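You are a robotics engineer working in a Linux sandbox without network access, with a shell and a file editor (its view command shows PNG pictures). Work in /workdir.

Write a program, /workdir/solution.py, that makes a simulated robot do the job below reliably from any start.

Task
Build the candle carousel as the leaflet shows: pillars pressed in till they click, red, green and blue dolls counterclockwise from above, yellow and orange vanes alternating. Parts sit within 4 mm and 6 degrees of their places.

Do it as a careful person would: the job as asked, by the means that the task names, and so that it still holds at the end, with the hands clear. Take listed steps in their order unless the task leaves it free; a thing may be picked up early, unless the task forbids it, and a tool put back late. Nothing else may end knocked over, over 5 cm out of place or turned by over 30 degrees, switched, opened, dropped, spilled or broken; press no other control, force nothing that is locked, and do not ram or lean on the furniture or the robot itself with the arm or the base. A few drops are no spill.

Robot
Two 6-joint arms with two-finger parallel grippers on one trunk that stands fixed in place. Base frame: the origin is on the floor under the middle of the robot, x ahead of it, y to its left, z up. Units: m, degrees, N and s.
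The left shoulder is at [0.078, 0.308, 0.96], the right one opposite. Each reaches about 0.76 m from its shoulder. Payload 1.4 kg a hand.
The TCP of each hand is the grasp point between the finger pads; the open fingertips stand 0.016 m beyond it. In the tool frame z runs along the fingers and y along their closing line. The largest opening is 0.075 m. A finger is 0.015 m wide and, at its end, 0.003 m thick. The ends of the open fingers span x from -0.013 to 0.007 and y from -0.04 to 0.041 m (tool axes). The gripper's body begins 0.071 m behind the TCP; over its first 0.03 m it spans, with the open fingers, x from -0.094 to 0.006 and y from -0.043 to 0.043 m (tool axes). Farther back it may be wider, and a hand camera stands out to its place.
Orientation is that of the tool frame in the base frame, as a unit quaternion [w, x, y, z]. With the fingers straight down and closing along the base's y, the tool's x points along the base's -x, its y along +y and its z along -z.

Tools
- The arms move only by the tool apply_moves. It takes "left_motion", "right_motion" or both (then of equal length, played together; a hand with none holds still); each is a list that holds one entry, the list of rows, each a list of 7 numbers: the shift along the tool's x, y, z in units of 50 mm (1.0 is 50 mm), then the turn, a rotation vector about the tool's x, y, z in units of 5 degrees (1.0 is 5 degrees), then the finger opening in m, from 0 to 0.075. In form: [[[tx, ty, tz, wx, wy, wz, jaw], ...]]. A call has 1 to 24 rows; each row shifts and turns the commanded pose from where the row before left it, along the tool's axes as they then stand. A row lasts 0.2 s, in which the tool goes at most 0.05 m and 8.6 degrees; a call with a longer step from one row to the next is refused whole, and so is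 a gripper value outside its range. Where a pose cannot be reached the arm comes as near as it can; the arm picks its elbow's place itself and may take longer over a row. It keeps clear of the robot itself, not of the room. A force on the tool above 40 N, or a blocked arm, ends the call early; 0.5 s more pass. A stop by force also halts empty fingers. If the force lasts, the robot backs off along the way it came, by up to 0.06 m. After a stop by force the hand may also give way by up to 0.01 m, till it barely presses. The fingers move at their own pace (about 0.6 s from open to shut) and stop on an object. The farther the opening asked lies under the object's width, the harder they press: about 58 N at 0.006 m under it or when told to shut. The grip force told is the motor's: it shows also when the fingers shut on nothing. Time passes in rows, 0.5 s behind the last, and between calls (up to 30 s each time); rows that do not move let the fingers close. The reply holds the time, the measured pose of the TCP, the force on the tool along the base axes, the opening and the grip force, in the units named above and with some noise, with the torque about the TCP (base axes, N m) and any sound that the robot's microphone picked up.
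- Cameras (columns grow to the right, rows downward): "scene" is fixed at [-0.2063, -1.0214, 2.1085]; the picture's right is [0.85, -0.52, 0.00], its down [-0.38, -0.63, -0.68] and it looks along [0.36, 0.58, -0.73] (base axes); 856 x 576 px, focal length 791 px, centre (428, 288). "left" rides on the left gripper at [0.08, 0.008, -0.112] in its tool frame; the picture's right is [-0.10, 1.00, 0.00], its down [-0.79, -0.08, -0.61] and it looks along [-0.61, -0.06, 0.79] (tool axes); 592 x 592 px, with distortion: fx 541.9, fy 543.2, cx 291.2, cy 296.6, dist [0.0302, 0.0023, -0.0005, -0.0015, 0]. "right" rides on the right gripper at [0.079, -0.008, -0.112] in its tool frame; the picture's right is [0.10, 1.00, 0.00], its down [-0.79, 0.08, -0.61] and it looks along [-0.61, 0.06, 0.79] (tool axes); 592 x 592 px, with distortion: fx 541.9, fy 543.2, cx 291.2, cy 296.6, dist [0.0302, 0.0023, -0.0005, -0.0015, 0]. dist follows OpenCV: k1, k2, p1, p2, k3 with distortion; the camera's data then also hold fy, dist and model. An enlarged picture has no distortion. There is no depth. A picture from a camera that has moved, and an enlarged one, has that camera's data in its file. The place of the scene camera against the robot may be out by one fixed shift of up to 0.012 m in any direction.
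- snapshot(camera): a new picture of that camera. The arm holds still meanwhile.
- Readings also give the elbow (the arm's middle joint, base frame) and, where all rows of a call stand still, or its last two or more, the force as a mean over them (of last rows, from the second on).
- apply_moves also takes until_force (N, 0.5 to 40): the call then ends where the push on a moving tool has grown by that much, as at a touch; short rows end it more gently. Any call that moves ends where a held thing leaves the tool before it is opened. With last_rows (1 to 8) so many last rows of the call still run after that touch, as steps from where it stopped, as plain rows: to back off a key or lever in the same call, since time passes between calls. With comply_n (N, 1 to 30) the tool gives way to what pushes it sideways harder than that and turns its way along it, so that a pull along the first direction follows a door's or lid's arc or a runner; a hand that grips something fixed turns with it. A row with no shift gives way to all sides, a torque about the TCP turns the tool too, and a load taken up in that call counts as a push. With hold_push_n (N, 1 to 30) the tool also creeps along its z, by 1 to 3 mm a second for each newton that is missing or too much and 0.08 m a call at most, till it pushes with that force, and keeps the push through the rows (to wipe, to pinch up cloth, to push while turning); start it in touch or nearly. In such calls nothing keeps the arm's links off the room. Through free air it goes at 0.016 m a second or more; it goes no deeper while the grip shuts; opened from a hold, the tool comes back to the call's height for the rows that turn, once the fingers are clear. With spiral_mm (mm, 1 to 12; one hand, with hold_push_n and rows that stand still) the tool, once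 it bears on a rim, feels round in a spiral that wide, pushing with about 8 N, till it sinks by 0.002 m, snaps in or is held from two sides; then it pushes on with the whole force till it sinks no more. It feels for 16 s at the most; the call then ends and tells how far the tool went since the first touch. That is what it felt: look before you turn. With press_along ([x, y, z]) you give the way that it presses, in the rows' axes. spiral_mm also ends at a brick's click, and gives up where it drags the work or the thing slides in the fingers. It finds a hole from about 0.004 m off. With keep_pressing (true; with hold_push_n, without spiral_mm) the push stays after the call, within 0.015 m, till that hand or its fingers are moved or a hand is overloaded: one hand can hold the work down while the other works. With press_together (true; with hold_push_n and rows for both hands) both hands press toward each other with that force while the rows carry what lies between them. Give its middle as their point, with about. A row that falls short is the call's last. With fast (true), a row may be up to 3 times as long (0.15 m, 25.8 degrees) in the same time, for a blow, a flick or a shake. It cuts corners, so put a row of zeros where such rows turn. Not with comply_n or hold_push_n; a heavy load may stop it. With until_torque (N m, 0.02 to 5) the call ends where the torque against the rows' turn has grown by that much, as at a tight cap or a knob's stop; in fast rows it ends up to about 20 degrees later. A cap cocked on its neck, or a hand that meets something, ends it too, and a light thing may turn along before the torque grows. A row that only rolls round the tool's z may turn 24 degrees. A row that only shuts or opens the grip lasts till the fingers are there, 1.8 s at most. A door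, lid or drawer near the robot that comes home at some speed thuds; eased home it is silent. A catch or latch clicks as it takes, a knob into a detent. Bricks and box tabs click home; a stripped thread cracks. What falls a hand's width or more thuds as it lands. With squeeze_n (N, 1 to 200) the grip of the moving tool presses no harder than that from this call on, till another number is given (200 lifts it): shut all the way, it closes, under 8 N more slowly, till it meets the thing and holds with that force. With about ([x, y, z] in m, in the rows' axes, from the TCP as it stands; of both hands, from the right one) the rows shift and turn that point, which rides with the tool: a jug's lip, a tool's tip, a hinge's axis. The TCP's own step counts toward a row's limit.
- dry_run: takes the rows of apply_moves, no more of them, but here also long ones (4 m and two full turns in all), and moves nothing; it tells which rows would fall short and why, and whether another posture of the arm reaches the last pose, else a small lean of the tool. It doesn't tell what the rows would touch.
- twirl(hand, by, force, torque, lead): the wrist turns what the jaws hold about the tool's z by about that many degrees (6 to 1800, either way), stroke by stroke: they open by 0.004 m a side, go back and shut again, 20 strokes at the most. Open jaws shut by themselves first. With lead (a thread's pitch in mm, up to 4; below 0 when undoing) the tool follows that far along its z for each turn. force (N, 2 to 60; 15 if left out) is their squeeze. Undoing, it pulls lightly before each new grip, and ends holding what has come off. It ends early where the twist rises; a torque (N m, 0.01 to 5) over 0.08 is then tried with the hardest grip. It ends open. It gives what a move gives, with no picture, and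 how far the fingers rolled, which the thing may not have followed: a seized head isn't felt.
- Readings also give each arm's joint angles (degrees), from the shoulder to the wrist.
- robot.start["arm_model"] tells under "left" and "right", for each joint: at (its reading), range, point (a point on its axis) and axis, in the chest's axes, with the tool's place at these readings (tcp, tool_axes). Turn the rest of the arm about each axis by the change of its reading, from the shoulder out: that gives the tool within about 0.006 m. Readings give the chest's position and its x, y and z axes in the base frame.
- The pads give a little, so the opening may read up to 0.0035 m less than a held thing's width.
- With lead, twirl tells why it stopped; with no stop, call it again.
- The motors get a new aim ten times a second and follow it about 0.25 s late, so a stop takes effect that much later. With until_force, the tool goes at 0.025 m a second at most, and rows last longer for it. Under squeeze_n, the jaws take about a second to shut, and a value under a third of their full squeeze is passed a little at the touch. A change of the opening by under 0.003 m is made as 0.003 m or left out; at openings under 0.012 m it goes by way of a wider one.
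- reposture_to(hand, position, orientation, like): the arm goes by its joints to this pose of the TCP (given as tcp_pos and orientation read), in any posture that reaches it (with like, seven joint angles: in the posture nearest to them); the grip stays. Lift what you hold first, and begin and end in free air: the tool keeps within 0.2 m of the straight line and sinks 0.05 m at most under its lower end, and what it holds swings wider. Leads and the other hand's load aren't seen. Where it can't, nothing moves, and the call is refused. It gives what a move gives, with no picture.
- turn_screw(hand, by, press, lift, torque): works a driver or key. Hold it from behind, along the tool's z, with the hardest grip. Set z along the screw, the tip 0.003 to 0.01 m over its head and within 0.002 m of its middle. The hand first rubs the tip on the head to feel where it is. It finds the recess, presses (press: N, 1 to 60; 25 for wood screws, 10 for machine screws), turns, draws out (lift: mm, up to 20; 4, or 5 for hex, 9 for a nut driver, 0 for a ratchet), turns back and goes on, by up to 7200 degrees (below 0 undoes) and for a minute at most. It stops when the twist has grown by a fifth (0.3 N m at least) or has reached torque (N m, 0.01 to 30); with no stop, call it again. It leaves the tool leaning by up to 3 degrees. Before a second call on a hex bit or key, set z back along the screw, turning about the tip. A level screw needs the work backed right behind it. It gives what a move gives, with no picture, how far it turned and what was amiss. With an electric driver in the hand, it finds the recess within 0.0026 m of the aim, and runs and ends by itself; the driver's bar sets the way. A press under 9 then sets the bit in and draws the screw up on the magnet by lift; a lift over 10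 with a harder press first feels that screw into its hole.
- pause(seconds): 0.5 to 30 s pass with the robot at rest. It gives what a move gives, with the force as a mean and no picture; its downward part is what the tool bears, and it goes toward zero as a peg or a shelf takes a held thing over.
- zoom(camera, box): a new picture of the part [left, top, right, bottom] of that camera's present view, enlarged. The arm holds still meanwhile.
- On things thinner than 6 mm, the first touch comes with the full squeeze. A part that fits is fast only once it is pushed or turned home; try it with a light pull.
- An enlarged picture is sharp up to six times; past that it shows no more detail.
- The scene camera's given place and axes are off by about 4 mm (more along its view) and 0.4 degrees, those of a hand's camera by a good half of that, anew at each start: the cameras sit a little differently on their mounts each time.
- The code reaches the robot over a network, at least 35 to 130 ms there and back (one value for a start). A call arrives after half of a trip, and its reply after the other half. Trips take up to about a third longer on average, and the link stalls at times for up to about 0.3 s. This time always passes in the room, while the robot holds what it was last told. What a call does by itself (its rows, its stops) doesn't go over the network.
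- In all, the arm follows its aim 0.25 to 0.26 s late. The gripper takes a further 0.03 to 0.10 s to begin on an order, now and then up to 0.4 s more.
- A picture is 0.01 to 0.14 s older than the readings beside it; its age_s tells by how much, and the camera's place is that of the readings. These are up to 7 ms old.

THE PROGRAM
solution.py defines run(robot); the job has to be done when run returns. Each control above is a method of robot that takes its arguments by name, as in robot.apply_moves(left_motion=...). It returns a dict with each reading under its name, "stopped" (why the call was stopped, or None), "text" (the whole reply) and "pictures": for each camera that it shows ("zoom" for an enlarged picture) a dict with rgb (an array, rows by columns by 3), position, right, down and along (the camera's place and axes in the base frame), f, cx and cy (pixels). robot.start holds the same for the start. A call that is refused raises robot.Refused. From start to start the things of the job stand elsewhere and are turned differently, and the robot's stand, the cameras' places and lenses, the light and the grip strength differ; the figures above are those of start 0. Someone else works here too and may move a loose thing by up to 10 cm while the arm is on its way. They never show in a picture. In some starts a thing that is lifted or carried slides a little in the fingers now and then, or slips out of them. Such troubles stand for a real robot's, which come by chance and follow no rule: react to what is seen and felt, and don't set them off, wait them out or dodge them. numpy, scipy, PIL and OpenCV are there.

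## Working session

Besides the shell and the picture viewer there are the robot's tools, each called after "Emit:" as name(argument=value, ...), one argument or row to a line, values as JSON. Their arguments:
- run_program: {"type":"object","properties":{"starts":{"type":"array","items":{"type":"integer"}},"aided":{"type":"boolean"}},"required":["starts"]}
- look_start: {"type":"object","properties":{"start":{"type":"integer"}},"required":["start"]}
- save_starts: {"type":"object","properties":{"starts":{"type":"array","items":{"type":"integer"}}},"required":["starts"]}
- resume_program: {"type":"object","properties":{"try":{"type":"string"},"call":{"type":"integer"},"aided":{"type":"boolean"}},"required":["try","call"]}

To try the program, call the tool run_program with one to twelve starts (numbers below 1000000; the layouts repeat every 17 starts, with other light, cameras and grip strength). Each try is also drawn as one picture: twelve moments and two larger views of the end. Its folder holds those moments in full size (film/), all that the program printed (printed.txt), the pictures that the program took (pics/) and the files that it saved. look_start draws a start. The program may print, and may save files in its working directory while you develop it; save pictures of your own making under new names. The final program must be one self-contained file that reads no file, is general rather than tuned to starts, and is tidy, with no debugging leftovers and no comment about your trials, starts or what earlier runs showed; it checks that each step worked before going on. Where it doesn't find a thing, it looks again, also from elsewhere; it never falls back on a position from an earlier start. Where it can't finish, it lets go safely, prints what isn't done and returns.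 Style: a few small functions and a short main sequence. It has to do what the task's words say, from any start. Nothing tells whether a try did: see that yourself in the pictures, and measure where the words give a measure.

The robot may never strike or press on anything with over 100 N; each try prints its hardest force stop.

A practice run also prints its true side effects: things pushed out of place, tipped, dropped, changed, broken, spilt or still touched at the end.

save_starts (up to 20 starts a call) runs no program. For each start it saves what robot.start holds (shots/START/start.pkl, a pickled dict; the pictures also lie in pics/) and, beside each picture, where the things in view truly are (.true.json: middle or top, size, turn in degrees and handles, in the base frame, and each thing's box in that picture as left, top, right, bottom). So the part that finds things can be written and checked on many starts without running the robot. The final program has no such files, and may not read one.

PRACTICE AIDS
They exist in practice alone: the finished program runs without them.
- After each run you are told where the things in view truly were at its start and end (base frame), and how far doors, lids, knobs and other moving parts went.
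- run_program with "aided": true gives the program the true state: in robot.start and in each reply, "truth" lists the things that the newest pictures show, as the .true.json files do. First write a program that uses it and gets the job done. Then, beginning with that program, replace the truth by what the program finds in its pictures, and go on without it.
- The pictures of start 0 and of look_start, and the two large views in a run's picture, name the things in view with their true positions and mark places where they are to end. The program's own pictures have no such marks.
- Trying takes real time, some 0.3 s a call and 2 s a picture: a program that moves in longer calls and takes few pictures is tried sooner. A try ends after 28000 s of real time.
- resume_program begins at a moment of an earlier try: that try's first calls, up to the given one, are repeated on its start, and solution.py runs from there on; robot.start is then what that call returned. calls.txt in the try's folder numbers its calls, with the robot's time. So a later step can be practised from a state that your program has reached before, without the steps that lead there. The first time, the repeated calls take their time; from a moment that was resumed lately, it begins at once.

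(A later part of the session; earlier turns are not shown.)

```bash
cd /workdir; wc -l src/*.py; cat src/a_geom.py src/b_shapes.py
```

```text
  141 src/a_geom.py
   61 src/b_shapes.py
  317 src/c_world.py
  360 src/d_arm.py
  120 src/e_kit.py
  101 src/f_plan.py
  313 src/g_hand.py
  163 src/h_main.py
 1576 total
"""Builds the candle carousel in the leaflet's order.

The parts are known by their shapes. Their outlines are fitted to the camera pictures, and one
Kalman filter keeps the parts' poses together with the errors of the arms and cameras. Each part
is picked up, lined up over its seat by sight, eased in, and checked after letting go.
Shapes are written in millimetres; all else is in metres and radians unless a name says otherwise.
"""
from itertools import accumulate

import cv2
import numpy as np
from scipy.linalg import block_diag
from scipy.spatial import ConvexHull, cKDTree
from scipy.spatial.transform import Rotation

MM, DEG = 1e-3, np.pi / 180
TABLE = 0.74
WORK_AREA = (0.28, 0.8), (-0.65, 0.65)
WORK_SPOT = np.array([0.475, 0.02, TABLE])  # where both hands reach into the carousel
UP = np.array([0.0, 0.0, 1.0])


# ---------------------------------------------------------------- poses

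def rotvec(matrix):
    return Rotation.from_matrix(matrix.reshape(-1, 3, 3)).as_rotvec().reshape(matrix.shape[:-1])


def pose(shift=(0, 0, 0), turn=(0, 0, 0)):
    """The 4 x 4 pose with this translation and rotation vector."""
    out = np.eye(4)
    out[:3, :3], out[:3, 3] = cv2.Rodrigues(np.array(turn, float))[0], shift
    return out


def spot(x, y, z, yaw=0.0):
    """An upright pose, from millimetres and degrees."""
    return pose(np.array([x, y, z]) * MM, UP * yaw * DEG)


def inv(frame):
    return np.linalg.inv(frame)


def carry(frame, points):
    return points @ frame[:3, :3].T + frame[:3, 3]


def yaw_of(frame):
    return np.arctan2(frame[1, 0], frame[0, 0])


def lean_of(frame):
    return np.arccos(np.clip(frame[..., 2, 2], -1, 1))


def wrap(angle, period=2 * np.pi):
    return (angle + period / 2) % period - period / 2


def unit(vectors):
    return vectors / (np.linalg.norm(vectors, axis=-1, keepdims=True) + 1e-12)


# ---------------------------------------------------------------- shapes

def ring(radius, z, x=0.0, y=0.0):
    angle = np.linspace(0, 2 * np.pi, 4 * int(2 + 2.5 * radius ** 0.5), endpoint=False)
    return np.c_[x + radius * np.cos(angle), y + radius * np.sin(angle), np.full(len(angle), z)]


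def lathe(*profile):
    """Corners of a convex turned solid, from (radius, height) pairs."""
    widest = max(radius for radius, _ in profile)
    return np.vstack([ring(widest, z) * [radius / widest, radius / widest, 1] for radius, z in profile])


def box(xs, ys, zs):
    return np.array([[x, y, z] for x in xs for y in ys for z in zs], float)


def turned(points, degrees):
    return carry(spot(0, 0, 0, degrees), np.array(points, float))


def depth_outside(planes, points):
    """How far points lie outside a convex solid (below 0: inside); a little short near its corners."""
    return (points @ planes[:, :3].T + planes[:, 3]).max(-1)


class Shape:
    """Convex solids and level loops drawn on them, each with a colour; kept as short edge pieces.

    A loop is a "hole" (the colour lies round it), a "disc" (the colour fills it) or a "floor" (a
    sunken disc, of which only the far side shows).
    """

    def __init__(self, solids, loops=()):
        hulls = [ConvexHull(np.array(corners, float) * MM) for corners, _ in solids]
        self.hulls = [(hull.points, np.unique(hull.equations.round(7), axis=0)) for hull in hulls]
        pieces = []
        for hull, (_, colour) in zip(hulls, solids):
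            face, k = np.nonzero(hull.neighbors > np.arange(len(hull.neighbors))[:, None])
            normals = hull.equations[face, :3], hull.equations[hull.neighbors[face, k], :3]
            ends = hull.points[hull.simplices[face, (k + 1) % 3]], hull.points[hull.simplices[face, (k + 2) % 3]]
            bent = (normals[0] * normals[1]).sum(1) < 0.99999
            piece = self.cut(*(part[bent] for part in ends + normals), colour, False)
            for (corners, planes), (_, other) in zip(self.hulls, solids):
                if corners is not hull.points:
                    outside = depth_outside(planes, piece[0]) > (0.1 if other == colour else -0.1) * MM
                    piece = [column[outside] for column in piece]
            pieces.append(piece)
        for loop, colour, kind in loops:
            loop = np.array(loop, float) * MM
            inward = unit(loop.mean(0) - (loop + np.roll(loop, 1, 0)) / 2)
            facing = inward if kind == "floor" else 0 * inward + UP
            pieces.append(self.cut(loop, np.roll(loop, 1, 0), facing, inward if kind == "hole" else -inward, colour, True))
        (self.points, self.steps, self.first, self.second,
         self.colour, self.drawn) = (np.concatenate(column) for column in zip(*pieces))
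        self.sharp = ((self.first * self.second).sum(1) < 0.6) & ~self.drawn
        skin = np.vstack([self.points] + [self.scatter(hull) for hull in hulls])
        self.skin = skin[np.unique((skin / (3 * MM)).round(), axis=0, return_index=True)[1]]

    @staticmethod
    def cut(start, end, first, second, colour, drawn):
        counts = np.ceil(np.linalg.norm(end - start, axis=1) / (1.5 * MM)).astype(int)
        edge = np.repeat(np.arange(len(counts)), counts)
        steps = ((end - start) / counts[:, None])[edge]
        along = np.concatenate([np.arange(count) + 0.5 for count in counts])[:, None]
        return (start[edge] + along * steps, steps, first[edge], second[edge],
                np.full(len(edge), layer(colour)), np.full(len(edge), drawn))

    @staticmethod
    def scatter(hull):
        """Points strewn over the faces of a solid."""
        random, faces = np.random.default_rng(0), hull.points[hull.simplices]
        areas = np.linalg.norm(np.cross(faces[:, 1] - faces[:, 0], faces[:, 2] - faces[:, 0]), axis=1)
        faces = faces[random.choice(len(faces), int(hull.area / (6 * MM) ** 2), p=areas / areas.sum())]
        return (faces * random.dirichlet([1, 1, 1], len(faces))[..., None]).sum(1)


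# Hue, hue tolerance (degrees) and least saturation. "any" fits all colours; "dull" too, but its edges count little.
COLOURS = {"red": (355, 13, 0.35), "green": (140, 30, 0.3), "blue": (222, 16, 0.42), "yellow": (52, 12, 0.3),
           "orange": (22, 12, 0.35), "vane": (38, 28, 0.38), "wood": (35, 22, 0.12),
           "white": None, "any": None, "dull": None}
layer = list(COLOURS).index

PILLAR_SPAN, LIGHT_SPAN, DOLL_SPAN, SLOT_SPAN = 74.0, 90.0, 34.0, 26.0
BASE_TOP, DISC_TOP, PILLAR_TOP, SHAFT_TOP, HUB_TOP, HOLDER_TOP, RACK_TOP = 20, 13.5, 116.3, 144, 16.4, 20.2, 23.1


def doll_shape(colour):
    return Shape([(lathe((12.2, 0), (13, 0.8), (13, 11.5), (10.55, 33.5), (5.1, 39.5)), colour),
                  (lathe((5.1, 39.5), (9.15, 43.6), (10.6, 52.5)), "wood"),
                  (lathe((10.5, 52.5), (10.4, 53.3), (6.2, 60), (0.8, 66)), colour)])


def vane_shape(colour):
    pitch = 30 * DEG
    blade = [(x, w * np.cos(pitch) + t * np.sin(pitch), 11.8 + w * np.sin(pitch) - t * np.cos(pitch))
             for x, half in ((7.7, 4.8), (34.9, 16.2), (77.4, 21), (87.4, 12)) for w in (-half, half) for t in (-1.1, 1.1)]
    return Shape([(box((-8.4, 8.4), (-6.45, 6.45), (0, 17.5)), colour), (blade, colour),
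                  (box((-5.9, 5.9), (-3.9, 3.9), (-15, 0)), "dull")])


def finger_shape(side):
    cuts = [box((6.1, -4.6), (0, 2.9), [16]), box((6, -16.7), (0.2, 5.1), [4]), box((6, -30), (1.1, 7.8), [-10.5]),
            box((5.7, -66.2), (3.7, 24.6), [-50]), box((5.7, -92), (3.7, 25), (-60, -70))]
    return Shape([(np.vstack(pair) * [1, side, 1], "any") for pair in zip(cuts, cuts[1:])])


BASE = Shape([(lathe((117.9, 1.2), (117.9, BASE_TOP)), "wood")],
             [(ring(r, BASE_TOP, x), "wood", "hole") for r, x in ((4.05, 0), (5, -PILLAR_SPAN), (5, PILLAR_SPAN))]
             + [(turned(ring(19.7, z, LIGHT_SPAN), a), "wood", kind) for a in range(45, 360, 90)
                for z, kind in ((BASE_TOP, "hole"), (BASE_TOP - 5, "floor"))])
TURNTABLE = Shape([(lathe((55.05, 2.5), (55.05, DISC_TOP)), "white"), (lathe((4.7, DISC_TOP), (4.7, SHAFT_TOP)), "wood"),
                   (lathe((3.2, SHAFT_TOP), (3.2, 158.4), (2.2, 159.4)), "wood"),
                   (lathe((2.3, -14), (3.6, -12.5), (3.6, 2.5)), "wood")],
                  [(turned(ring(13.4, DISC_TOP, DOLL_SPAN), a), "white", "hole") for a in (0, 120, 240)])
PILLAR = Shape([(lathe((3, -13), (4.5, -11.5), (4.5, 0)), "wood"), (lathe((3.75, PILLAR_TOP), (3.75, 130), (2, 132)), "wood")]
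               + [(lathe(*profile), "red") for profile in (
                   [(9.2, 0), (9.2, 16.3), (6.75, 19.9)], [(6.75, 19.9), (9.3, 24.9), (7.8, 27.3)],
                   [(7.8, 27.3), (9.15, 60.5), (7.5, 97.3)], [(7.5, 97.3), (9.2, 99.3), (6.85, 104.1)],
                   [(6.85, 104.1), (9.2, 108.6), (9.2, PILLAR_TOP)])])
LIGHT = Shape([(lathe((19, 0), (19, 15.8)), "dull")], [(ring(18.75, 15.8), "white", "disc"), (ring(17, 14.1), "white", "floor")])
BRIDGE = Shape([(np.vstack([ring(13.05, z, x) for x in (-76.9, 76.9) for z in (0, 14.9)]), "green")],
               [(ring(r, 14.9, x), "green", "hole") for r, x in ((5.5, 0), (4.35, -PILLAR_SPAN), (4.35, PILLAR_SPAN))])
HUB = Shape([(lathe((38.83, 0), (38.83, HUB_TOP)), "wood"), (lathe((8.85, HUB_TOP), (8.85, 35.8), (6.05, 40.5), (2, 43)), "red")],
            [(turned([(SLOT_SPAN + x, y, HUB_TOP) for x, y in ((-6.3, -4.3), (6.3, -4.3), (6.3, 4.3), (-6.3, 4.3))], a),
              "wood", "hole") for a in range(0, 360, 60)])
HOLDER = Shape([(box((-50, 180), (-30, 30), (0, HOLDER_TOP)), "any")])
RACK = Shape([(box((-23.3, 23.3), (-150, 150), (0, RACK_TOP)), "any")])
PALM = Shape([(np.vstack([box((-93, 4), (-43, 43), (-82, -66)), ring(33, -135, -44.5)[::2]]), "any")])
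WRIST = Shape([(box((-128, -8), (-34, 34), (-205, -132)), "any")])


def camera_shape(mount):
    """The hand camera's case and its stalk."""
    case = carry(mount, box((-11, 11), (-11, 11), (-22, -1)) * MM) / MM
    return Shape([(case, "any"), (np.vstack([box((-5, 5), (-5, 5), (-5, 5)) + end for end in (case.mean(0), (0, 0, -118))]), "any")])
```

```bash
cd /workdir; cat src/c_world.py
```

```text
# ---------------------------------------------------------------- what is known, and how well

class Node:
    """A frame that hangs on another one, with six error terms in the filter."""

    def __init__(self, world, parent=None, local=np.eye(4), spread=np.zeros(6)):
        self.world, self.terms = world, slice(6 * len(world.nodes), 6 * len(world.nodes) + 6)
        world.nodes.append(self)
        world.cov = np.pad(world.cov, (0, 6))
        self.hang(parent, local, spread)

    def hang(self, parent, local, spread):
        """Starts anew at this pose on the parent, forgetting what was known."""
        self.parent, self.local = parent, local
        self.world.cov[self.terms], self.world.cov[:, self.terms] = 0, 0
        self.loosen(spread)

    def loosen(self, spread):
        self.world.cov[self.terms, self.terms] += np.diag(np.square(spread))

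    def correct(self, step):
        self.local = self.local @ pose(step[:3], step[3:])

    @property
    def frame(self):
        return self.local if self.parent is None else self.parent.frame @ self.local

    @property
    def place(self):
        return self.frame[:3, 3]

    def twists(self, about):
        """How each error term of the filter shifts and turns this frame, seen at a point."""
        out = np.zeros((6, len(self.world.cov))) if self.parent is None else self.parent.twists(about)
        frame = self.frame
        axes = frame[:3, :3]
        out[:3, self.terms] = np.c_[axes, np.cross(axes.T, about - frame[:3, 3]).T]
        out[3:, self.terms] = np.c_[np.zeros((3, 3)), axes]
        return out

    def hangs_on(self, node):
        return self is node or (self.parent is not None and self.parent.hangs_on(node))


def spread(across, height=0.0, lean=0.0, yaw=0.0):
    """Six standard deviations, from millimetres and degrees."""
    return np.array([across * MM, across * MM, height * MM, lean * DEG, lean * DEG, yaw * DEG])


class Thing(Node):
    """A node with a shape. It counts in pictures and plans once it has been found. Its drift is how far it may lie
    from its rest in a seat or rack; with no rest, how far it may shift from one picture to the next."""

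    def __init__(self, world, name, shape, parent=None, local=np.eye(4), drift=np.zeros(6)):
        super().__init__(world, parent, local, drift)
        self.name, self.shape, self.drift = name, shape, drift
        self.rest = local if isinstance(parent, Thing) else None
        self.found = self.built_in = False
        self.spun = 0  # degrees either way by which it may have turned unseen
        world.things.append(self)

    def shake(self, share):
        """Makes ready for a new picture. Of a thing at rest, only how it is turned is remembered."""
        drift = self.drift * share
        if self.rest is not None:
            play = slice(self.terms.start, self.terms.stop - 1)
            self.world.cov[play], self.world.cov[:, play], drift[:5] = 0, 0, self.drift[:5]
            self.local = self.rest @ pose(turn=UP * yaw_of(inv(self.rest) @ self.local))
        self.loosen(drift)

    def lose(self):
        """From now on this thing, with all that it carries, has to be looked for on the table."""
        self.hang(None, pose([*self.place[:2], TABLE], UP * yaw_of(self.frame)), np.zeros(6))
        self.rest, self.built_in = None, False
        for member in self.family():
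            member.found = False

    def family(self):
        return [thing for thing in self.world.things if thing.hangs_on(self)]

    def root(self):
        """The thing on the table or in a hand that carries this one."""
        return self.parent.root() if isinstance(self.parent, Thing) else self


class World:
    def __init__(self):
        self.nodes, self.things, self.cov = [], [], np.zeros((0, 0))

    def correct(self, step):
        for node in self.nodes:
            if step[node.terms].any():
                node.correct(step[node.terms])

    def save(self):
        return self.cov.copy(), [node.local for node in self.nodes]

    def restore(self, saved):
        self.cov = saved[0].copy()
        for node, local in zip(self.nodes, saved[1]):
            node.local = local


# ---------------------------------------------------------------- seeing

SHADE = np.array([-0.04, 0, -0.066])  # round this point of the hand, things are too dark to show their colour


class View:
    """One picture, and the fitting of shapes to it."""

    def __init__(self, picture, camera):
        self.camera, self.world = camera, camera.world
        self.focal, self.centre = picture["f"], np.array([picture["cx"], picture["cy"]])
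        rgb = np.ascontiguousarray(picture["rgb"], np.uint8)
        self.size = np.array(rgb.shape[1::-1])
        if "dist" in picture:
            lens, ideal = (np.array([[self.focal, 0, self.centre[0]], [0, fy, self.centre[1]], [0, 0, 1]])
                           for fy in (picture.get("fy", self.focal), self.focal))
            maps = cv2.initUndistortRectifyMap(lens, np.array(picture["dist"], float), None, ideal,
                                               rgb.shape[1::-1], cv2.CV_32FC1)
            rgb = cv2.remap(rgb, *maps, cv2.INTER_CUBIC, borderMode=cv2.BORDER_REPLICATE)
        self.rgb = cv2.GaussianBlur(np.minimum(rgb * camera.gains, 1), (0, 0), 0.8)
        self.lab = cv2.cvtColor(self.rgb, cv2.COLOR_RGB2Lab) * np.float32([0.7, 1, 1])
        hue, saturation, value = cv2.split(cv2.cvtColor(self.rgb, cv2.COLOR_RGB2HSV))
        likeness = [np.exp(-0.5 * (wrap(hue - mean, 360) / width) ** 4) * np.clip((saturation - least) / 0.15 + 0.5, 0, 1)
                    for mean, width, least in filter(None, COLOURS.values())]
        likeness += [np.clip((0.22 - saturation) / 0.1, 0, 1) * np.clip(value / 0.2 - 2, 0, 1)] + [np.ones_like(hue)] * 2
        self.likeness, self.blurred = np.dstack([np.uint8(255 * share) for share in likeness]), {}

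    def project(self, points, frame=None):
        seen = carry(inv(self.camera.frame) if frame is None else frame, points)
        return self.centre + self.focal * seen[..., :2] / np.maximum(seen[..., 2:], 0.01)

    def hidden(self, points, pixels, things, owner=None):
        """Which of these points lie behind one of the things."""
        out, eye = np.zeros(len(points), bool), self.camera.frame
        for thing in things if len(points) else []:
            frame = thing.frame
            to_eye, to_thing = inv(eye) @ frame, inv(frame)
            margin = -0.2 * MM if thing is owner else 0.6 * MM
            for corners, planes in thing.shape.hulls:
                outline = self.project(corners, to_eye)
                near = np.flatnonzero(~out & (pixels > outline.min(0) - 4).all(1) & (pixels < outline.max(0) + 4).all(1))
                if len(near):
                    start = planes[:, :3] @ carry(to_thing, eye[:3, 3]) + planes[:, 3] - margin
                    slope = carry(to_thing, points[near]) @ planes[:, :3].T + planes[:, 3] - margin - start
                    cross = -start / np.where(slope == 0, 1e-12, slope)
                    enter, leave = np.where(slope < 0, cross, 0).max(1), np.where(slope >= 0, cross, 1).min(1)
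                    out[near] = (enter < leave) & ((leave < 1) | (thing is not owner))
        return out

    def outline(self, thing):
        """Visible edge points of a thing: their places, outward normals in the picture, colours and weights."""
        shape, frame = thing.shape, thing.frame
        to_eye = inv(self.camera.frame) @ frame
        sight = inv(to_eye)[:3, 3] - shape.points
        first, second = (sight * shape.first).sum(1) > 0, (sight * shape.second).sum(1) > 0
        border = np.where(shape.drawn, first, first != second)
        keep = np.flatnonzero(border | (shape.sharp & first & second))
        pixels = self.project(shape.points[keep], to_eye)
        tangents = self.project(shape.points[keep] + shape.steps[keep], to_eye) - pixels
        inside = ((pixels > 5) & (pixels < self.size - 6)).all(1) & (carry(to_eye, shape.points[keep])[:, 2] > 0.03)
        spaced = np.diff(np.cumsum(np.linalg.norm(tangents, axis=1) * inside) // 3, prepend=0) > 0
        keep, pixels, tangents = keep[spaced], pixels[spaced], tangents[spaced]
        outward = shape.second[keep] + shape.first[keep] * ~shape.drawn[keep, None]
        normals = unit(tangents[:, ::-1] * [1, -1])
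        normals *= np.sign((normals * (self.project(shape.points[keep] + outward * MM, to_eye) - pixels)).sum(1))[:, None]
        points = carry(frame, shape.points[keep])
        shown = ~self.hidden(points, pixels, [other for other in self.world.things if other.found or other is thing], thing)
        keep = keep[shown]
        weights = np.where(border[keep], 1, 0.4) * np.where(shape.colour[keep] == layer("dull"), 0.3, 1)
        shades = [carry(other.frame, SHADE) for other in self.world.things if other.name == "palm"]
        shaded = np.linalg.norm(points[shown][:, None] - shades, axis=2).min(1) < 0.075
        return points[shown], normals[shown], np.where(shaded, layer("any"), shape.colour[keep]), weights

    def tint(self, thing):
        """How much more yellow than orange a thing looks."""
        points, normals, _, _ = self.outline(thing)
        x, y = (self.project(points) - 2 * normals + 0.5).astype(int).T
        return np.sum(self.likeness[y, x, layer("yellow")] / 255 - self.likeness[y, x, layer("orange")] / 255)

    def shows(self, things):
        """The share of these things that lies in the picture and is not behind the hand."""
        points = np.vstack([carry(thing.frame, thing.shape.skin[::7]) for thing in things])
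        pixels = self.project(points)
        hand = [thing for thing in self.world.things if thing.parent is self.camera.parent and thing not in things]
        return (((pixels > 0) & (pixels < self.size)).all(1) & ~self.hidden(points, pixels, hand)).mean()

    def leverage(self, points, normals, about):
        """How far a twist about a point moves these edge points along their normals, in pixels."""
        eye = self.camera.frame
        seen = carry(inv(eye), points)
        push = np.c_[normals, -(normals * seen[:, :2]).sum(1) / seen[:, 2]] * self.focal / seen[:, 2:] @ eye[:3, :3].T
        return np.c_[push, np.cross(points - about, push)]

    def contrast(self, pixels, normals, colours, reach):
        """From 0 to 1: how much each place looks like an edge with the right colour inside it."""
        if reach not in self.blurred:
            self.blurred[reach] = [cv2.GaussianBlur(image, (0, 0), reach / 2.5).reshape(self.size.prod(), -1)
                                   for image in (self.lab, self.likeness)]
        lab, likeness = self.blurred[reach]
        inner, outer = (np.clip(pixels + side * reach * normals + 0.5, 0, self.size - 1).astype(int) @ [1, self.size[0]]
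                        for side in (-1, 1))
        step = lab.take(inner, 0) - lab.take(outer, 0)
        step = np.einsum("...i,...i", step, step)
        return step / (step + 60) * (0.1 + 0.9 / 255 * likeness[inner, colours])

    def search(self, edges, about, cov):
        """The twist, within this covariance, that lays the edges best on the picture: coarse to fine."""
        random = np.random.default_rng(0)
        pick = random.permutation(len(edges[0]))[:110]
        points, normals, colours, weights = (column[pick] for column in edges)
        values, vectors = np.linalg.eigh(cov)
        root = vectors * np.sqrt(np.maximum(values, 0))
        _, sigma, turn = np.linalg.svd(self.leverage(points, normals, about) @ root / len(points) ** 0.5, False)
        root, sigma = root @ turn.T, sigma + 1e-9
        size = np.linalg.norm(self.project(points).std(0))
        reach = 1.5
        while np.maximum(1, 5 * sigma / reach).prod() > 1000 and reach < size / 5:
            reach *= 2
        tries = random.uniform(-2.8, 2.8, (int(np.clip(3 * np.maximum(1, 5 * sigma / reach).prod(), 200, 40000)), 6))
        tries[0] = 0
        eye = inv(self.camera.frame)
        while True:
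            tries *= sigma > reach / 6
            scores = -0.003 * (tries ** 2).sum(1)
            for k in range(0, len(tries), 2000):
                twists = tries[k:k + 2000] @ root.T
                moved = (points - about) @ Rotation.from_rotvec(-twists[:, 3:]).as_matrix() + (about + twists[:, None, :3])
                scores[k:k + 2000] += self.contrast(self.project(moved, eye), normals, colours, reach) @ weights / weights.sum()
            best = tries[np.argsort(-scores)[:40]]
            if reach <= 1.5 and (len(tries) == 800 or sigma[0] < 2):
                return root @ best[0]
            tries = np.vstack([best, np.repeat(best, 19, 0) + random.normal(size=(760, 6)) * np.minimum(0.4 * reach / sigma, 0.8)])
            reach = max(1.5, reach / 2)

    def snap(self, pixels, normals, colours, reach):
        """The offset along each normal to the nearest good edge in the picture, and that edge's strength."""
        offsets = np.arange(-reach - 1.5, reach + 1.6, 0.5)
        lines = pixels[:, None] + offsets[:, None] * normals[:, None]
        profile = sum(cv2.remap(self.lab, np.float32(lines + k * normals[:, None, ::-1] * [1, -1]), None, cv2.INTER_LINEAR,
                                borderMode=cv2.BORDER_REPLICATE) for k in (-1.5, 0, 1.5)) / 3
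        slope = np.linalg.norm(profile[:, 4:] - profile[:, :-4], axis=2)
        left, middle, right = slope[:, :-2], slope[:, 1:-1], slope[:, 2:]
        peaks = np.where((middle >= left) & (middle > right), middle, 0)
        inner = np.clip(lines[:, 3:-3] - 2 * normals[:, None] + 0.5, 0, self.size - 1).astype(int)
        peaks *= 0.3 + 0.7 / 255 * self.likeness[inner[..., 1], inner[..., 0], colours[:, None]]
        at = np.arange(len(pixels)), (np.sqrt(peaks) * np.exp(-(offsets[3:-3] / reach) ** 2)).argmax(1)
        fine = 0.25 * (right - left)[at] / np.maximum((2 * middle - left - right)[at], 1e-6)
        return offsets[3:-3][at[1]] + np.clip(fine, -0.5, 0.5), peaks[at]

    def relative(self, thing, about):
        return thing.twists(about) - self.camera.twists(about)

    def fit(self, thing, least=0.5, group=None, within=0.03):
        """Corrects the filter by the thing's outline. Gives the share of it that was seen (None if out of view).

        The shapes are not exact: so an outline may swell or shrink a little, and it tells the distance but roughly.
        """
        world, group = self.world, group or [thing]
        edges = [np.concatenate(column) for column in zip(*map(self.outline, group))]
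        if edges[3].sum() < 14:
            return None
        before, about = world.save(), edges[0].mean(0)
        relative, sight = self.relative(thing, about), np.r_[about - self.camera.place, 0, 0, 0]
        cov = relative @ world.cov @ relative.T + np.diag(spread(0.15, 0.15, 0.15, 0.15) ** 2) + np.outer(sight, sight) * 0.004 ** 2
        gain = world.cov @ relative.T @ np.linalg.inv(cov)
        coarse = self.search(edges, about, np.linalg.inv(np.linalg.inv(cov) + np.diag([within ** -2] * 3 + [0] * 3)))
        for member in (member for member in group if member.parent not in group):
            member.correct(np.linalg.solve(member.twists(about)[:, member.terms], coarse))
        points, normals, colours, weights = (np.concatenate(column) for column in zip(*map(self.outline, group)))
        world.restore(before)
        if weights.sum() < 10:
            return 0.0
        pixels, lever = self.project(points), np.c_[self.leverage(points, normals, about + coarse[:3]), np.ones(len(points))]
        swell = np.hypot(0.4, 0.15 * MM * self.focal / np.linalg.norm(sight))
        prior, twist = np.linalg.inv(block_diag(cov, swell ** 2)), np.zeros(7)
        for reach in (4, 3, 3, 2, 2, 2):
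            offsets, strength = self.snap(pixels + normals * (lever @ twist)[:, None], normals, colours, reach)
            trust = weights * strength ** 2 / (strength ** 2 + 9) / (1 + (2.5 * offsets / reach) ** 2) ** 2
            trust /= 1 + trust.sum() / 40  # neighbouring points err alike
            known = lever.T * trust @ lever + prior
            twist = np.linalg.solve(known, lever.T * trust @ (offsets + lever @ twist) - prior[:, :6] @ coarse)
        match = self.contrast(pixels + normals * (lever @ twist)[:, None], normals, colours, 1.5)
        share = np.sqrt(match * np.exp(-(offsets / 1.3) ** 2)) * (strength > 0) @ weights / weights.sum()
        if share >= least:
            world.correct(gain @ (coarse + twist[:6]))
            world.cov -= gain @ (cov - np.linalg.inv(known)[:6, :6]) @ gain.T
        return share

    def spin(self, thing, most):
        """Turns a round thing, by so many degrees at most, so that its holes lie where the picture shows them."""
        shape, angles = thing.shape, np.radians(np.arange(-most, most))
        frames = np.array([inv(self.camera.frame) @ thing.frame @ pose(turn=UP * angle) for angle in angles])
        pixels, ahead = (self.project(points @ frames[:, :3, :3].transpose(0, 2, 1) + frames[:, None, :3, 3], np.eye(4))
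                         for points in (shape.points[shape.drawn], (shape.points + shape.second * MM)[shape.drawn]))
        sight = np.linalg.inv(frames)[:, None, :3, 3] - shape.points[shape.drawn]
        shown = ((pixels > 0) & (pixels < self.size)).all(2) & ((sight * shape.first[shape.drawn]).sum(2) > 0)
        scores = (self.contrast(pixels, unit(ahead - pixels), shape.colour[shape.drawn], 3) - 0.15) * shown
        thing.correct(np.r_[np.zeros(5), angles[scores.sum(1).argmax()]])

    def blobs(self, colour, height, radius, least):
        """Places over the table where this colour fills a circle so much more than the ring round it, best first."""
        cell = max(radius / 7, 2.5)
        xs, ys = (np.arange(*span, cell * MM) for span in WORK_AREA)
        places = np.dstack([*np.meshgrid(xs, ys), np.full((len(ys), len(xs)), TABLE + height * MM)])
        plan = cv2.remap(np.float32(self.likeness[..., layer(colour)]) / 255,
                         np.float32(self.project(places)), None, cv2.INTER_LINEAR)
        distance = np.hypot(*np.mgrid[-12:13, -12:13]) * cell / radius
        circle, around = distance < 1, (distance > 1.2) & (distance < 1.6)
        score = cv2.filter2D(plan, -1, circle / circle.sum() - around / around.sum(), borderType=cv2.BORDER_CONSTANT)
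        score = cv2.GaussianBlur(score, (0, 0), 1)
        peaks = (score == cv2.dilate(score, np.ones((15, 15)))) & (score > least)
        return places[peaks][np.argsort(-score[peaks])]
```

```bash
cd /workdir; cat src/d_arm.py
```

```text
# ---------------------------------------------------------------- the arms

JOINTS = [0, 1, 3, 4, 5, 6]
SLACK = np.array([0.2, 0.3, 0.3, 0.3, 0.25, 0.25]) * DEG
FRICTION = np.array([0.3, 1.4, 1.2, 1.15, 1.0, 0.8]) * DEG
SWING = np.array([0.7, 1.1, 1.5, 1.8, 1.6, 1.4]) * DEG
SHOULDER = np.eye(6)[1]
STIFFNESS = np.array([80, 80, 80, 20, 10, 10])
ELBOW_LEAST = 30 * DEG
OPEN = 0.075


class Failed(Exception):
    """A step did not work."""


def tool_pose(point, heading, tilt):
    """The tool at a point, its fingers leaning from straight down toward the heading."""
    return pose(point, UP * heading) @ pose(turn=[0, np.pi - tilt, 0])


def shifted(frame, shift):
    return pose(shift) @ frame


class Chain:
    """Kinematics of one arm, for many postures at once."""

    def __init__(self, start, side):
        model, chest = start["arm_model"][side], np.array(start["chest position"])
        self.at, self.limits = np.radians(model["at"])[JOINTS], np.radians(model["range"])[JOINTS].T
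        self.limits[0, 2] = ELBOW_LEAST
        self.points, self.axes = np.array(model["point"])[JOINTS] + chest, unit(np.array(model["axis"])[JOINTS])
        self.tool = pose(model["tcp"] + chest, rotvec(np.array(model["tool_axes"]).T))
        self.screws = np.zeros((6, 4, 4))
        self.screws[:, :3, :3] = np.cross(np.eye(3), self.axes[:, None])
        self.screws[:, :3, 3] = np.cross(self.points, self.axes)

    def forward(self, q):
        """The tool's pose and its Jacobian."""
        angles = (q - self.at)[..., None, None]
        links = np.eye(4) + np.sin(angles) * self.screws + (1 - np.cos(angles)) * (self.screws @ self.screws)
        for k in range(1, 6):
            links[..., k, :, :] = links[..., k - 1, :, :] @ links[..., k, :, :]
        frame = links[..., 5, :, :] @ self.tool
        axes = (links[..., :3, :3] @ self.axes[..., None])[..., 0]
        points = (links[..., :3, :3] @ self.points[..., None])[..., 0] + links[..., :3, 3]
        return frame, np.concatenate([np.cross(axes, frame[..., None, :3, 3] - points), axes], -1).swapaxes(-1, -2)

    def within(self, q):
        """The nearest posture that leaves each joint some room."""
        return np.clip(q, self.limits[0] + 4 * DEG, self.limits[1] - 4 * DEG)

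    def inverse(self, frames, near=None):
        """Joint angles for these poses, and whether each is reached."""
        q = np.broadcast_to(np.radians([0, 40, 80, 30, 90, 0]) if near is None else near, frames.shape[:-2] + (6,))
        for _ in range(30):
            now, jacobian = self.forward(q)
            error = np.concatenate([frames[..., :3, 3] - now[..., :3, 3],
                                    rotvec(frames[..., :3, :3] @ now[..., :3, :3].swapaxes(-1, -2))], -1)
            if np.abs(error).max() < 1e-6:
                break
            turned_over = jacobian.swapaxes(-1, -2)
            step = np.linalg.solve(turned_over @ jacobian + 1e-5 * np.eye(6), turned_over @ error[..., None])[..., 0]
            q = np.clip(q + step / np.maximum(1, np.abs(step).max(-1, keepdims=True) / 0.4), *self.limits)
        return q, np.abs(error).max(-1) < 1e-4


class Friction:
    """How far each motor's aim has to run ahead of its joint: a sag that wanders and a drag, learnt from the moves."""
    WANDER, SCATTER = np.array([0.02, 0.06, 0.13, 0.1, 0.04, 0.02]) * DEG, np.array([0.08, 0.15, 0.25, 0.25, 0.12, 0.12]) * DEG

    def __init__(self):
        self.lag, self.doubt = np.c_[np.zeros(6), FRICTION], np.zeros((6, 2, 2))
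        self.forget(20, 0.2)

    def forget(self, moves, share=0.0):
        self.doubt = self.doubt + np.c_[moves * self.WANDER ** 2, (share * FRICTION) ** 2][..., None] * np.eye(2)

    def lead(self, ways=0.0):
        return self.lag[:, 0] + self.lag[:, 1] * ways

    def learn(self, ways, leads):
        terms = np.c_[np.abs(ways), ways]
        shared = (self.doubt @ terms[..., None])[..., 0]
        gain = shared / ((shared * terms).sum(1) + self.SCATTER ** 2)[:, None]
        self.lag = self.lag + gain * (leads - self.lead(ways)).clip(-1.5 * DEG, 1.5 * DEG)[:, None]
        self.lag[:, 1] = self.lag[:, 1].clip(0.6 * FRICTION, 1.4 * FRICTION)
        self.doubt = self.doubt - gain[..., None] * shared[:, None]


class Offsets(Node):
    """Six joint errors."""

    def correct(self, step):
        self.local = self.local + step


class Arm(Offsets):
    """The true tool frame of one arm: the joint readings plus a lasting bias and a passing slack."""

    def __init__(self, world, robot, side):
        super().__init__(world, None, np.zeros(6), SLACK)
        self.bias = Offsets(world, None, np.zeros(6), np.array([1.2, 1.5, 1.5, 2, 2, 2]) * DEG)
        self.robot, self.side, self.chain = robot, side, Chain(robot.start, side)
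        self.q, self.jaw, self.clicked = self.chain.at, OPEN, False
        self.held = self.source = None  # the part in the hand, and the tool pose at which it was taken
        self.friction, self.sign = Friction(), 1 if side == "left" else -1
        self.fingers = [Thing(world, "finger", finger_shape(side), self) for side in (-1, 1)]
        self.read(robot.start)
        self.aim, self.commanded = self.q, self.chain.forward(self.q)[0]
        picture = self.lens = robot.start["pictures"][side]
        self.mount = inv(self.commanded) @ self.camera_pose(picture)
        self.camera = Node(world, self, self.mount, spread(2, 2.5, 0.2, 0.2))
        grey = picture["rgb"][-80:].mean((0, 1))  # the gripper's body fills the picture's lower edge
        self.camera.gains = np.float32(grey.min() / grey / 255)
        self.parts = self.fingers + [Thing(world, "palm", PALM, self),
                                     Thing(world, "camera", camera_shape(self.mount), self.camera, inv(self.mount))]
        for part in self.parts:
            part.found = True

    @property
    def true(self):
        return self.q + self.bias.local + self.local

    @property
    def frame(self):
        return self.chain.forward(self.true)[0]

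    def twists(self, about):
        frame, jacobian = self.chain.forward(self.true)
        jacobian[:3] += np.cross(jacobian[3:].T, about - frame[:3, 3]).T
        out = np.zeros((6, len(self.world.cov)))
        out[:, self.terms] = out[:, self.bias.terms] = jacobian
        return out

    @staticmethod
    def camera_pose(picture):
        return pose(picture["position"], rotvec(np.c_[picture["right"], picture["down"], picture["along"]]))

    def shake(self, keep):
        """Forgets all but these shares of what is known about the slack."""
        self.local = self.local * keep
        self.world.cov[self.terms] *= keep[:, None]
        self.world.cov[:, self.terms] *= keep
        self.loosen(SLACK * np.sqrt(1 - keep ** 2))

    def moved_to(self, q):
        """Takes new joint readings; the slack is the less known the farther the joints went."""
        travel, self.q = np.abs(q - self.q), q
        self.shake(np.exp(-travel / (4 * DEG) - travel.max() / (30 * DEG)))
        self.bias.loosen(np.full(6, 0.04 * DEG * np.sqrt(travel.max())))
        self.friction.forget(1 + travel.max() / (5 * DEG), 0.1 * np.sqrt(travel.max()))

    def read(self, reply):
        q = np.radians(reply[self.side + "_joint angles"])[JOINTS]
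        frame, jacobian = self.chain.forward(q)
        miss = reply[self.side + "_tcp_pos"] - frame[:3, 3]
        self.moved_to(q + jacobian[:3].T @ np.linalg.solve(jacobian[:3] @ jacobian[:3].T + 0.01 * np.eye(3), miss))
        self.reply, self.gap = reply, reply[self.side + "_finger_gap"]
        self.clicked = self.clicked or any(sound in reply.get("text", "") for sound in ("click", "snap"))
        for finger, side in zip(self.fingers, (-1, 1)):
            finger.local = pose([0, side * self.gap / 2, 0])

    def view(self, point=None):
        """A new picture; with a point, an enlarged one of what lies within 8 cm of it."""
        if point is None:
            return View(self.robot.snapshot(camera=self.side)["pictures"][self.side], self.camera)
        x, y, depth = carry(inv(self.camera.frame), point)
        scale, size = self.lens["f"] / depth, len(self.lens["rgb"])
        half = int(np.clip(0.08 * scale, 50, size / 2))
        x, y = np.clip([self.lens["cx"] + scale * x, self.lens["cy"] + scale * y], half, size - half).astype(int).tolist()
        return View(self.robot.zoom(camera=self.side, box=[x - half, y - half, x + half, y + half])["pictures"]["zoom"], self.camera)

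    def send(self, aims, jaw=None, **options):
        """Gives the motors these joint aims, one a row, and then a new opening. Tells whether all ran without a stop."""
        rows, last, before = [], self.commanded, self.aim
        for aim in np.clip(aims, self.chain.limits[0] + 0.5 * DEG, self.chain.limits[1] - 0.5 * DEG):
            whole = inv(last) @ self.chain.forward(aim)[0]
            count = int(1 + max(np.linalg.norm(whole[:3, 3]) / 0.044, np.linalg.norm(rotvec(whole[:3, :3])) / (7.5 * DEG)))
            for q in np.linspace(before, aim, count + 1)[1:]:
                frame = self.chain.forward(q)[0]
                step, last = inv(last) @ frame, frame
                rows.append((q, frame, [*(step[:3, 3] / 0.05).tolist(), *(rotvec(step[:3, :3]) / (5 * DEG)).tolist(), self.jaw]))
            before = aim
        if jaw is not None:
            self.jaw = float(jaw)
            rows.append((before, last, [0] * 6 + [self.jaw]))
        for k in range(0, len(rows), 24):
            reply = self.robot.apply_moves(**{self.side + "_motion": [[row for _, _, row in rows[k:k + 24]]]}, **options)
            self.aim, self.commanded, _ = rows[k:k + 24][-1]
            self.read(reply)
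            if reply["stopped"] or "out of reach" in reply["text"]:
                self.start_afresh(not reply["stopped"])
                return False
        return True

    def start_afresh(self, tell=True):
        """Makes the measured pose the commanded one. After a stop the robot has done so itself."""
        self.aim, self.commanded = self.q, self.chain.forward(self.q)[0]
        if tell:
            position, orientation, like = (list(self.reply[self.side + key]) for key in ("_tcp_pos", "_orientation", "_joint angles"))
            self.read(self.robot.reposture_to(hand=self.side, position=position, orientation=orientation, like=like))

    def bear(self, force, q):
        """The extra aim with which the joints press straight down with this force."""
        return -force * self.chain.forward(q)[1][..., 2, :] / STIFFNESS

    def follow(self, postures, force=None):
        """Goes through these true postures, one a row, pressing down with a force. With none, it learns the friction."""
        start, lead = self.q, self.friction.lead
        qs = np.r_[[start], np.array(postures) - (self.true - start)]
        ways = np.array(list(accumulate(np.diff(qs, axis=0), lambda way, step: np.where(np.abs(step) > 0.02 * DEG, np.sign(step), way),
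                                        initial=np.zeros(6))))[1:]
        rows = np.minimum(np.arange(len(ways) + (3 if force else 2)), len(ways) - 1)
        rising = np.minimum(np.arange(1, len(rows) + 1) / 3, 1)[:, None]
        aims = (qs[1:] + lead(ways))[rows] + rising * self.bear(force or 0, qs[1:][rows])
        if not self.send([start + lead(0.7 * ways[0]), *aims]):
            return False
        ways = ways[-1]
        slid = (((qs[-1] - qs[-5:]) * ways).max(0) > 0.4 * DEG) | ((qs[-1] - self.q) * ways > 0.1 * DEG)
        log('      J', ((self.q - qs[-1]) / DEG * 100).round().astype(int), (ways * slid).astype(int), force, side=self.side, data=(self.q, self.aim, ways * slid, force, qs))
        if force is None and np.abs(self.q - qs[-1]).max() > 5 * DEG:
            self.start_afresh()
            return False
        if force is None:
            self.friction.learn(ways * slid, self.aim - self.q)
        return True

    def posture(self, frames):
        """True joint angles for true tool poses, and whether each can be reached with some room to spare."""
        q, reached = self.chain.inverse(frames)
        read = q - self.bias.local
        return q, reached & (self.chain.within(read) == read).all(-1)

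    def glide(self, *frames, step=0.005, force=None):
        """Goes straight through tool poses that lie close together."""
        postures, place = [self.true], self.place
        for frame in frames:
            goal, reached = self.chain.inverse(frame, postures[-1])
            if not reached:
                raise Failed("a pose is out of reach")
            length = max(np.linalg.norm(frame[:3, 3] - place), np.abs(goal - postures[-1]).max() * 0.1, 1e-6)
            postures += list(np.linspace(postures[-1], goal, int(np.ceil(length / step)) + 1)[1:])
            place = frame[:3, 3]
        return self.follow(postures[1:], force)

    def nudge(self, turns):
        """Turns joints by less than they would slip from rest: they swing back and come anew, always from one side."""
        back = np.minimum(turns - SWING, 0) * (turns != 0)
        self.follow([self.true + back + (turns - back) * share for share in (0, 0, 0.35, 0.7, 1)])

    def set_jaw(self, opening, **options):
        """Eases off any push, and then moves the fingers."""
        self.send([self.q + self.friction.lead()] * 3, opening, **options)


# ---------------------------------------------------------------- keeping clear

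def obstacles(arm, but=()):
    """Points on all other things, each where it was last known to be."""
    return np.vstack([carry(thing.frame, thing.shape.skin) for thing in arm.world.things
                      if not thing.hangs_on(arm) and thing not in but])


def hand_shapes(arm, opening=None):
    """The shapes that ride on the tool, each with its pose there."""
    shapes = [(thing.shape, inv(arm.frame) @ thing.frame) for thing in arm.world.things
              if thing.hangs_on(arm) and thing not in arm.fingers]
    return shapes + [(finger.shape, finger.local if opening is None else pose([0, side * opening / 2, 0]))
                     for finger, side in zip(arm.fingers, (-1, 1))]


def clearance(arm, postures, points, shapes, far=0.05, floor=TABLE):
    """For each posture, the least distance of the hand, its load and the wrist from these points and the table."""
    out = np.full(len(postures), far)
    for group, qs in ((shapes, postures), ([(WRIST, np.eye(4))], postures * [1, 1, 1, 1, 1, 0])):
        hulls = [(carry(local, corners), planes @ inv(local)) for shape, local in group for corners, planes in shape.hulls]
        every = np.vstack([corners for corners, _ in hulls])
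        bounds = [(corners.min(0), corners.max(0)) for corners, _ in hulls]
        for k, frame in enumerate(arm.chain.forward(qs)[0]):
            placed = carry(frame, every)
            out[k] = min(out[k], placed[:, 2].min() - floor)
            near = carry(inv(frame), inside(points, placed.min(0) - out[k], placed.max(0) + out[k]))
            for (low, high), (_, planes) in zip(bounds, hulls):
                close = inside(near, low - max(out[k], 0), high + max(out[k], 0))
                if len(close):
                    out[k] = min(out[k], np.maximum(depth_outside(planes, close), np.maximum(low - close, close - high).max(1)).min())
    return out


def inside(points, low, high):
    for axis in (2, 1, 0):
        points = points[(points[:, axis] > low[axis]) & (points[:, axis] < high[axis])]
    return points


def leg(arm, start, end, points, shapes, least):
    """The rows of a straight move of the joints, the shorter the less room there is; None if it is blocked."""
    ends = arm.chain.forward(np.array([start, end]))[0][:, :3, 3]
    length = max(np.linalg.norm(ends[1] - ends[0]), 0.25 * np.abs(end - start).max(), 1e-4)
    done, rows = 0.0, []
    while done < 1:
        posture = start + done * (end - start)
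        room = clearance(arm, posture[None], points, shapes)[0]
        if room < least(posture):
            return None
        done = min(1.0, done + np.clip(0.7 * room, 0.004, 0.035) / length)
        rows.append(start + done * (end - start))
    return rows


def route(arm, start, goal, points, shapes):
    """Rows from one posture to another that keep clear of the points: out, across and in. None if there are none."""
    ends, random = arm.chain.forward(np.array([start, goal]))[0], np.random.default_rng()
    room = np.minimum(clearance(arm, np.array([start, goal]), points, shapes), 0.008) - 1.5 * MM

    def least(posture):
        away = np.linalg.norm(ends[:, :3, 3] - arm.chain.forward(posture)[0][:3, 3], axis=1)
        return min(0.015, (room + 0.12 * np.maximum(away - 0.06, 0)).min())

    def branches(ways, attempt):
        """More ways out: up from the end; then on from where the known ones lead, by the shoulder or at random."""
        stems = ways[-16:] if attempt == 1 else [ways[k] for k in random.integers(len(ways), size=16)]
        vias = np.array([stem[-1] for stem in stems])
        frames = arm.chain.forward(vias)[0]
        shifts = [(UP + out * unit(frames[0, :3, 0] * [1, 1, 0])) * up for up in (0.04, 0.09, 0.15, 0.22) for out in (-0.3, 0, 0.4, 0.8)]
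        if attempt > 1:
            shifts = random.normal(0.03 * UP, 0.04, (16, 3))
            frames = frames @ np.array([pose(turn=turn) for turn in random.normal(0, 10 * DEG, (16, 3))])
        vias = vias - SHOULDER * 14 * DEG if attempt == 1 else arm.chain.inverse(np.array(list(map(shifted, frames, shifts))))[0]
        vias = arm.chain.within(vias - arm.bias.local) + arm.bias.local
        legs = [leg(arm, stem[-1], via, points, shapes, least) for stem, via in zip(stems, vias)]
        return [stem + rows for stem, rows in zip(stems, legs) if rows]

    outs, ins, tried, best = [[start]], [[goal]], set(), None
    for attempt in range(12):
        outs, ins = outs + branches(outs, attempt), ins + branches(ins, attempt)
        pairs = sorted((len(first + last) + np.abs(first[-1] - last[-1]).max() * 0.25 / 0.035, a, b)
                       for a, first in enumerate(outs) for b, last in enumerate(ins) if (a, b) not in tried)
        for length, a, b in pairs[:170]:
            tried.add((a, b))
            middle = not (best and length >= 0.85 * len(best)) and leg(arm, outs[a][-1], ins[b][-1], points, shapes, least)
            if middle:
                rows = outs[a][1:] + middle + ins[b][-2::-1]
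                best = min(best or rows, rows, key=len)
        if best:
            return best


def travel(arm, frame, jaw=None):
    """Takes the tool to a pose along a free way; the fingers take a new opening once they are there."""
    goal, reached = arm.chain.inverse(frame)
    rows = reached and route(arm, arm.true, goal, obstacles(arm), hand_shapes(arm, None if arm.held else arm.jaw))
    if not rows:
        raise Failed("no free way for the %s arm" % arm.side)
    if not arm.follow(rows[:-1] + [(rows[-1] + ([arm.true] + rows)[-2]) / 2, rows[-1]]):
        raise Failed("the %s arm was stopped on its way" % arm.side)
    if jaw not in (None, arm.jaw):
        arm.set_jaw(jaw)
```

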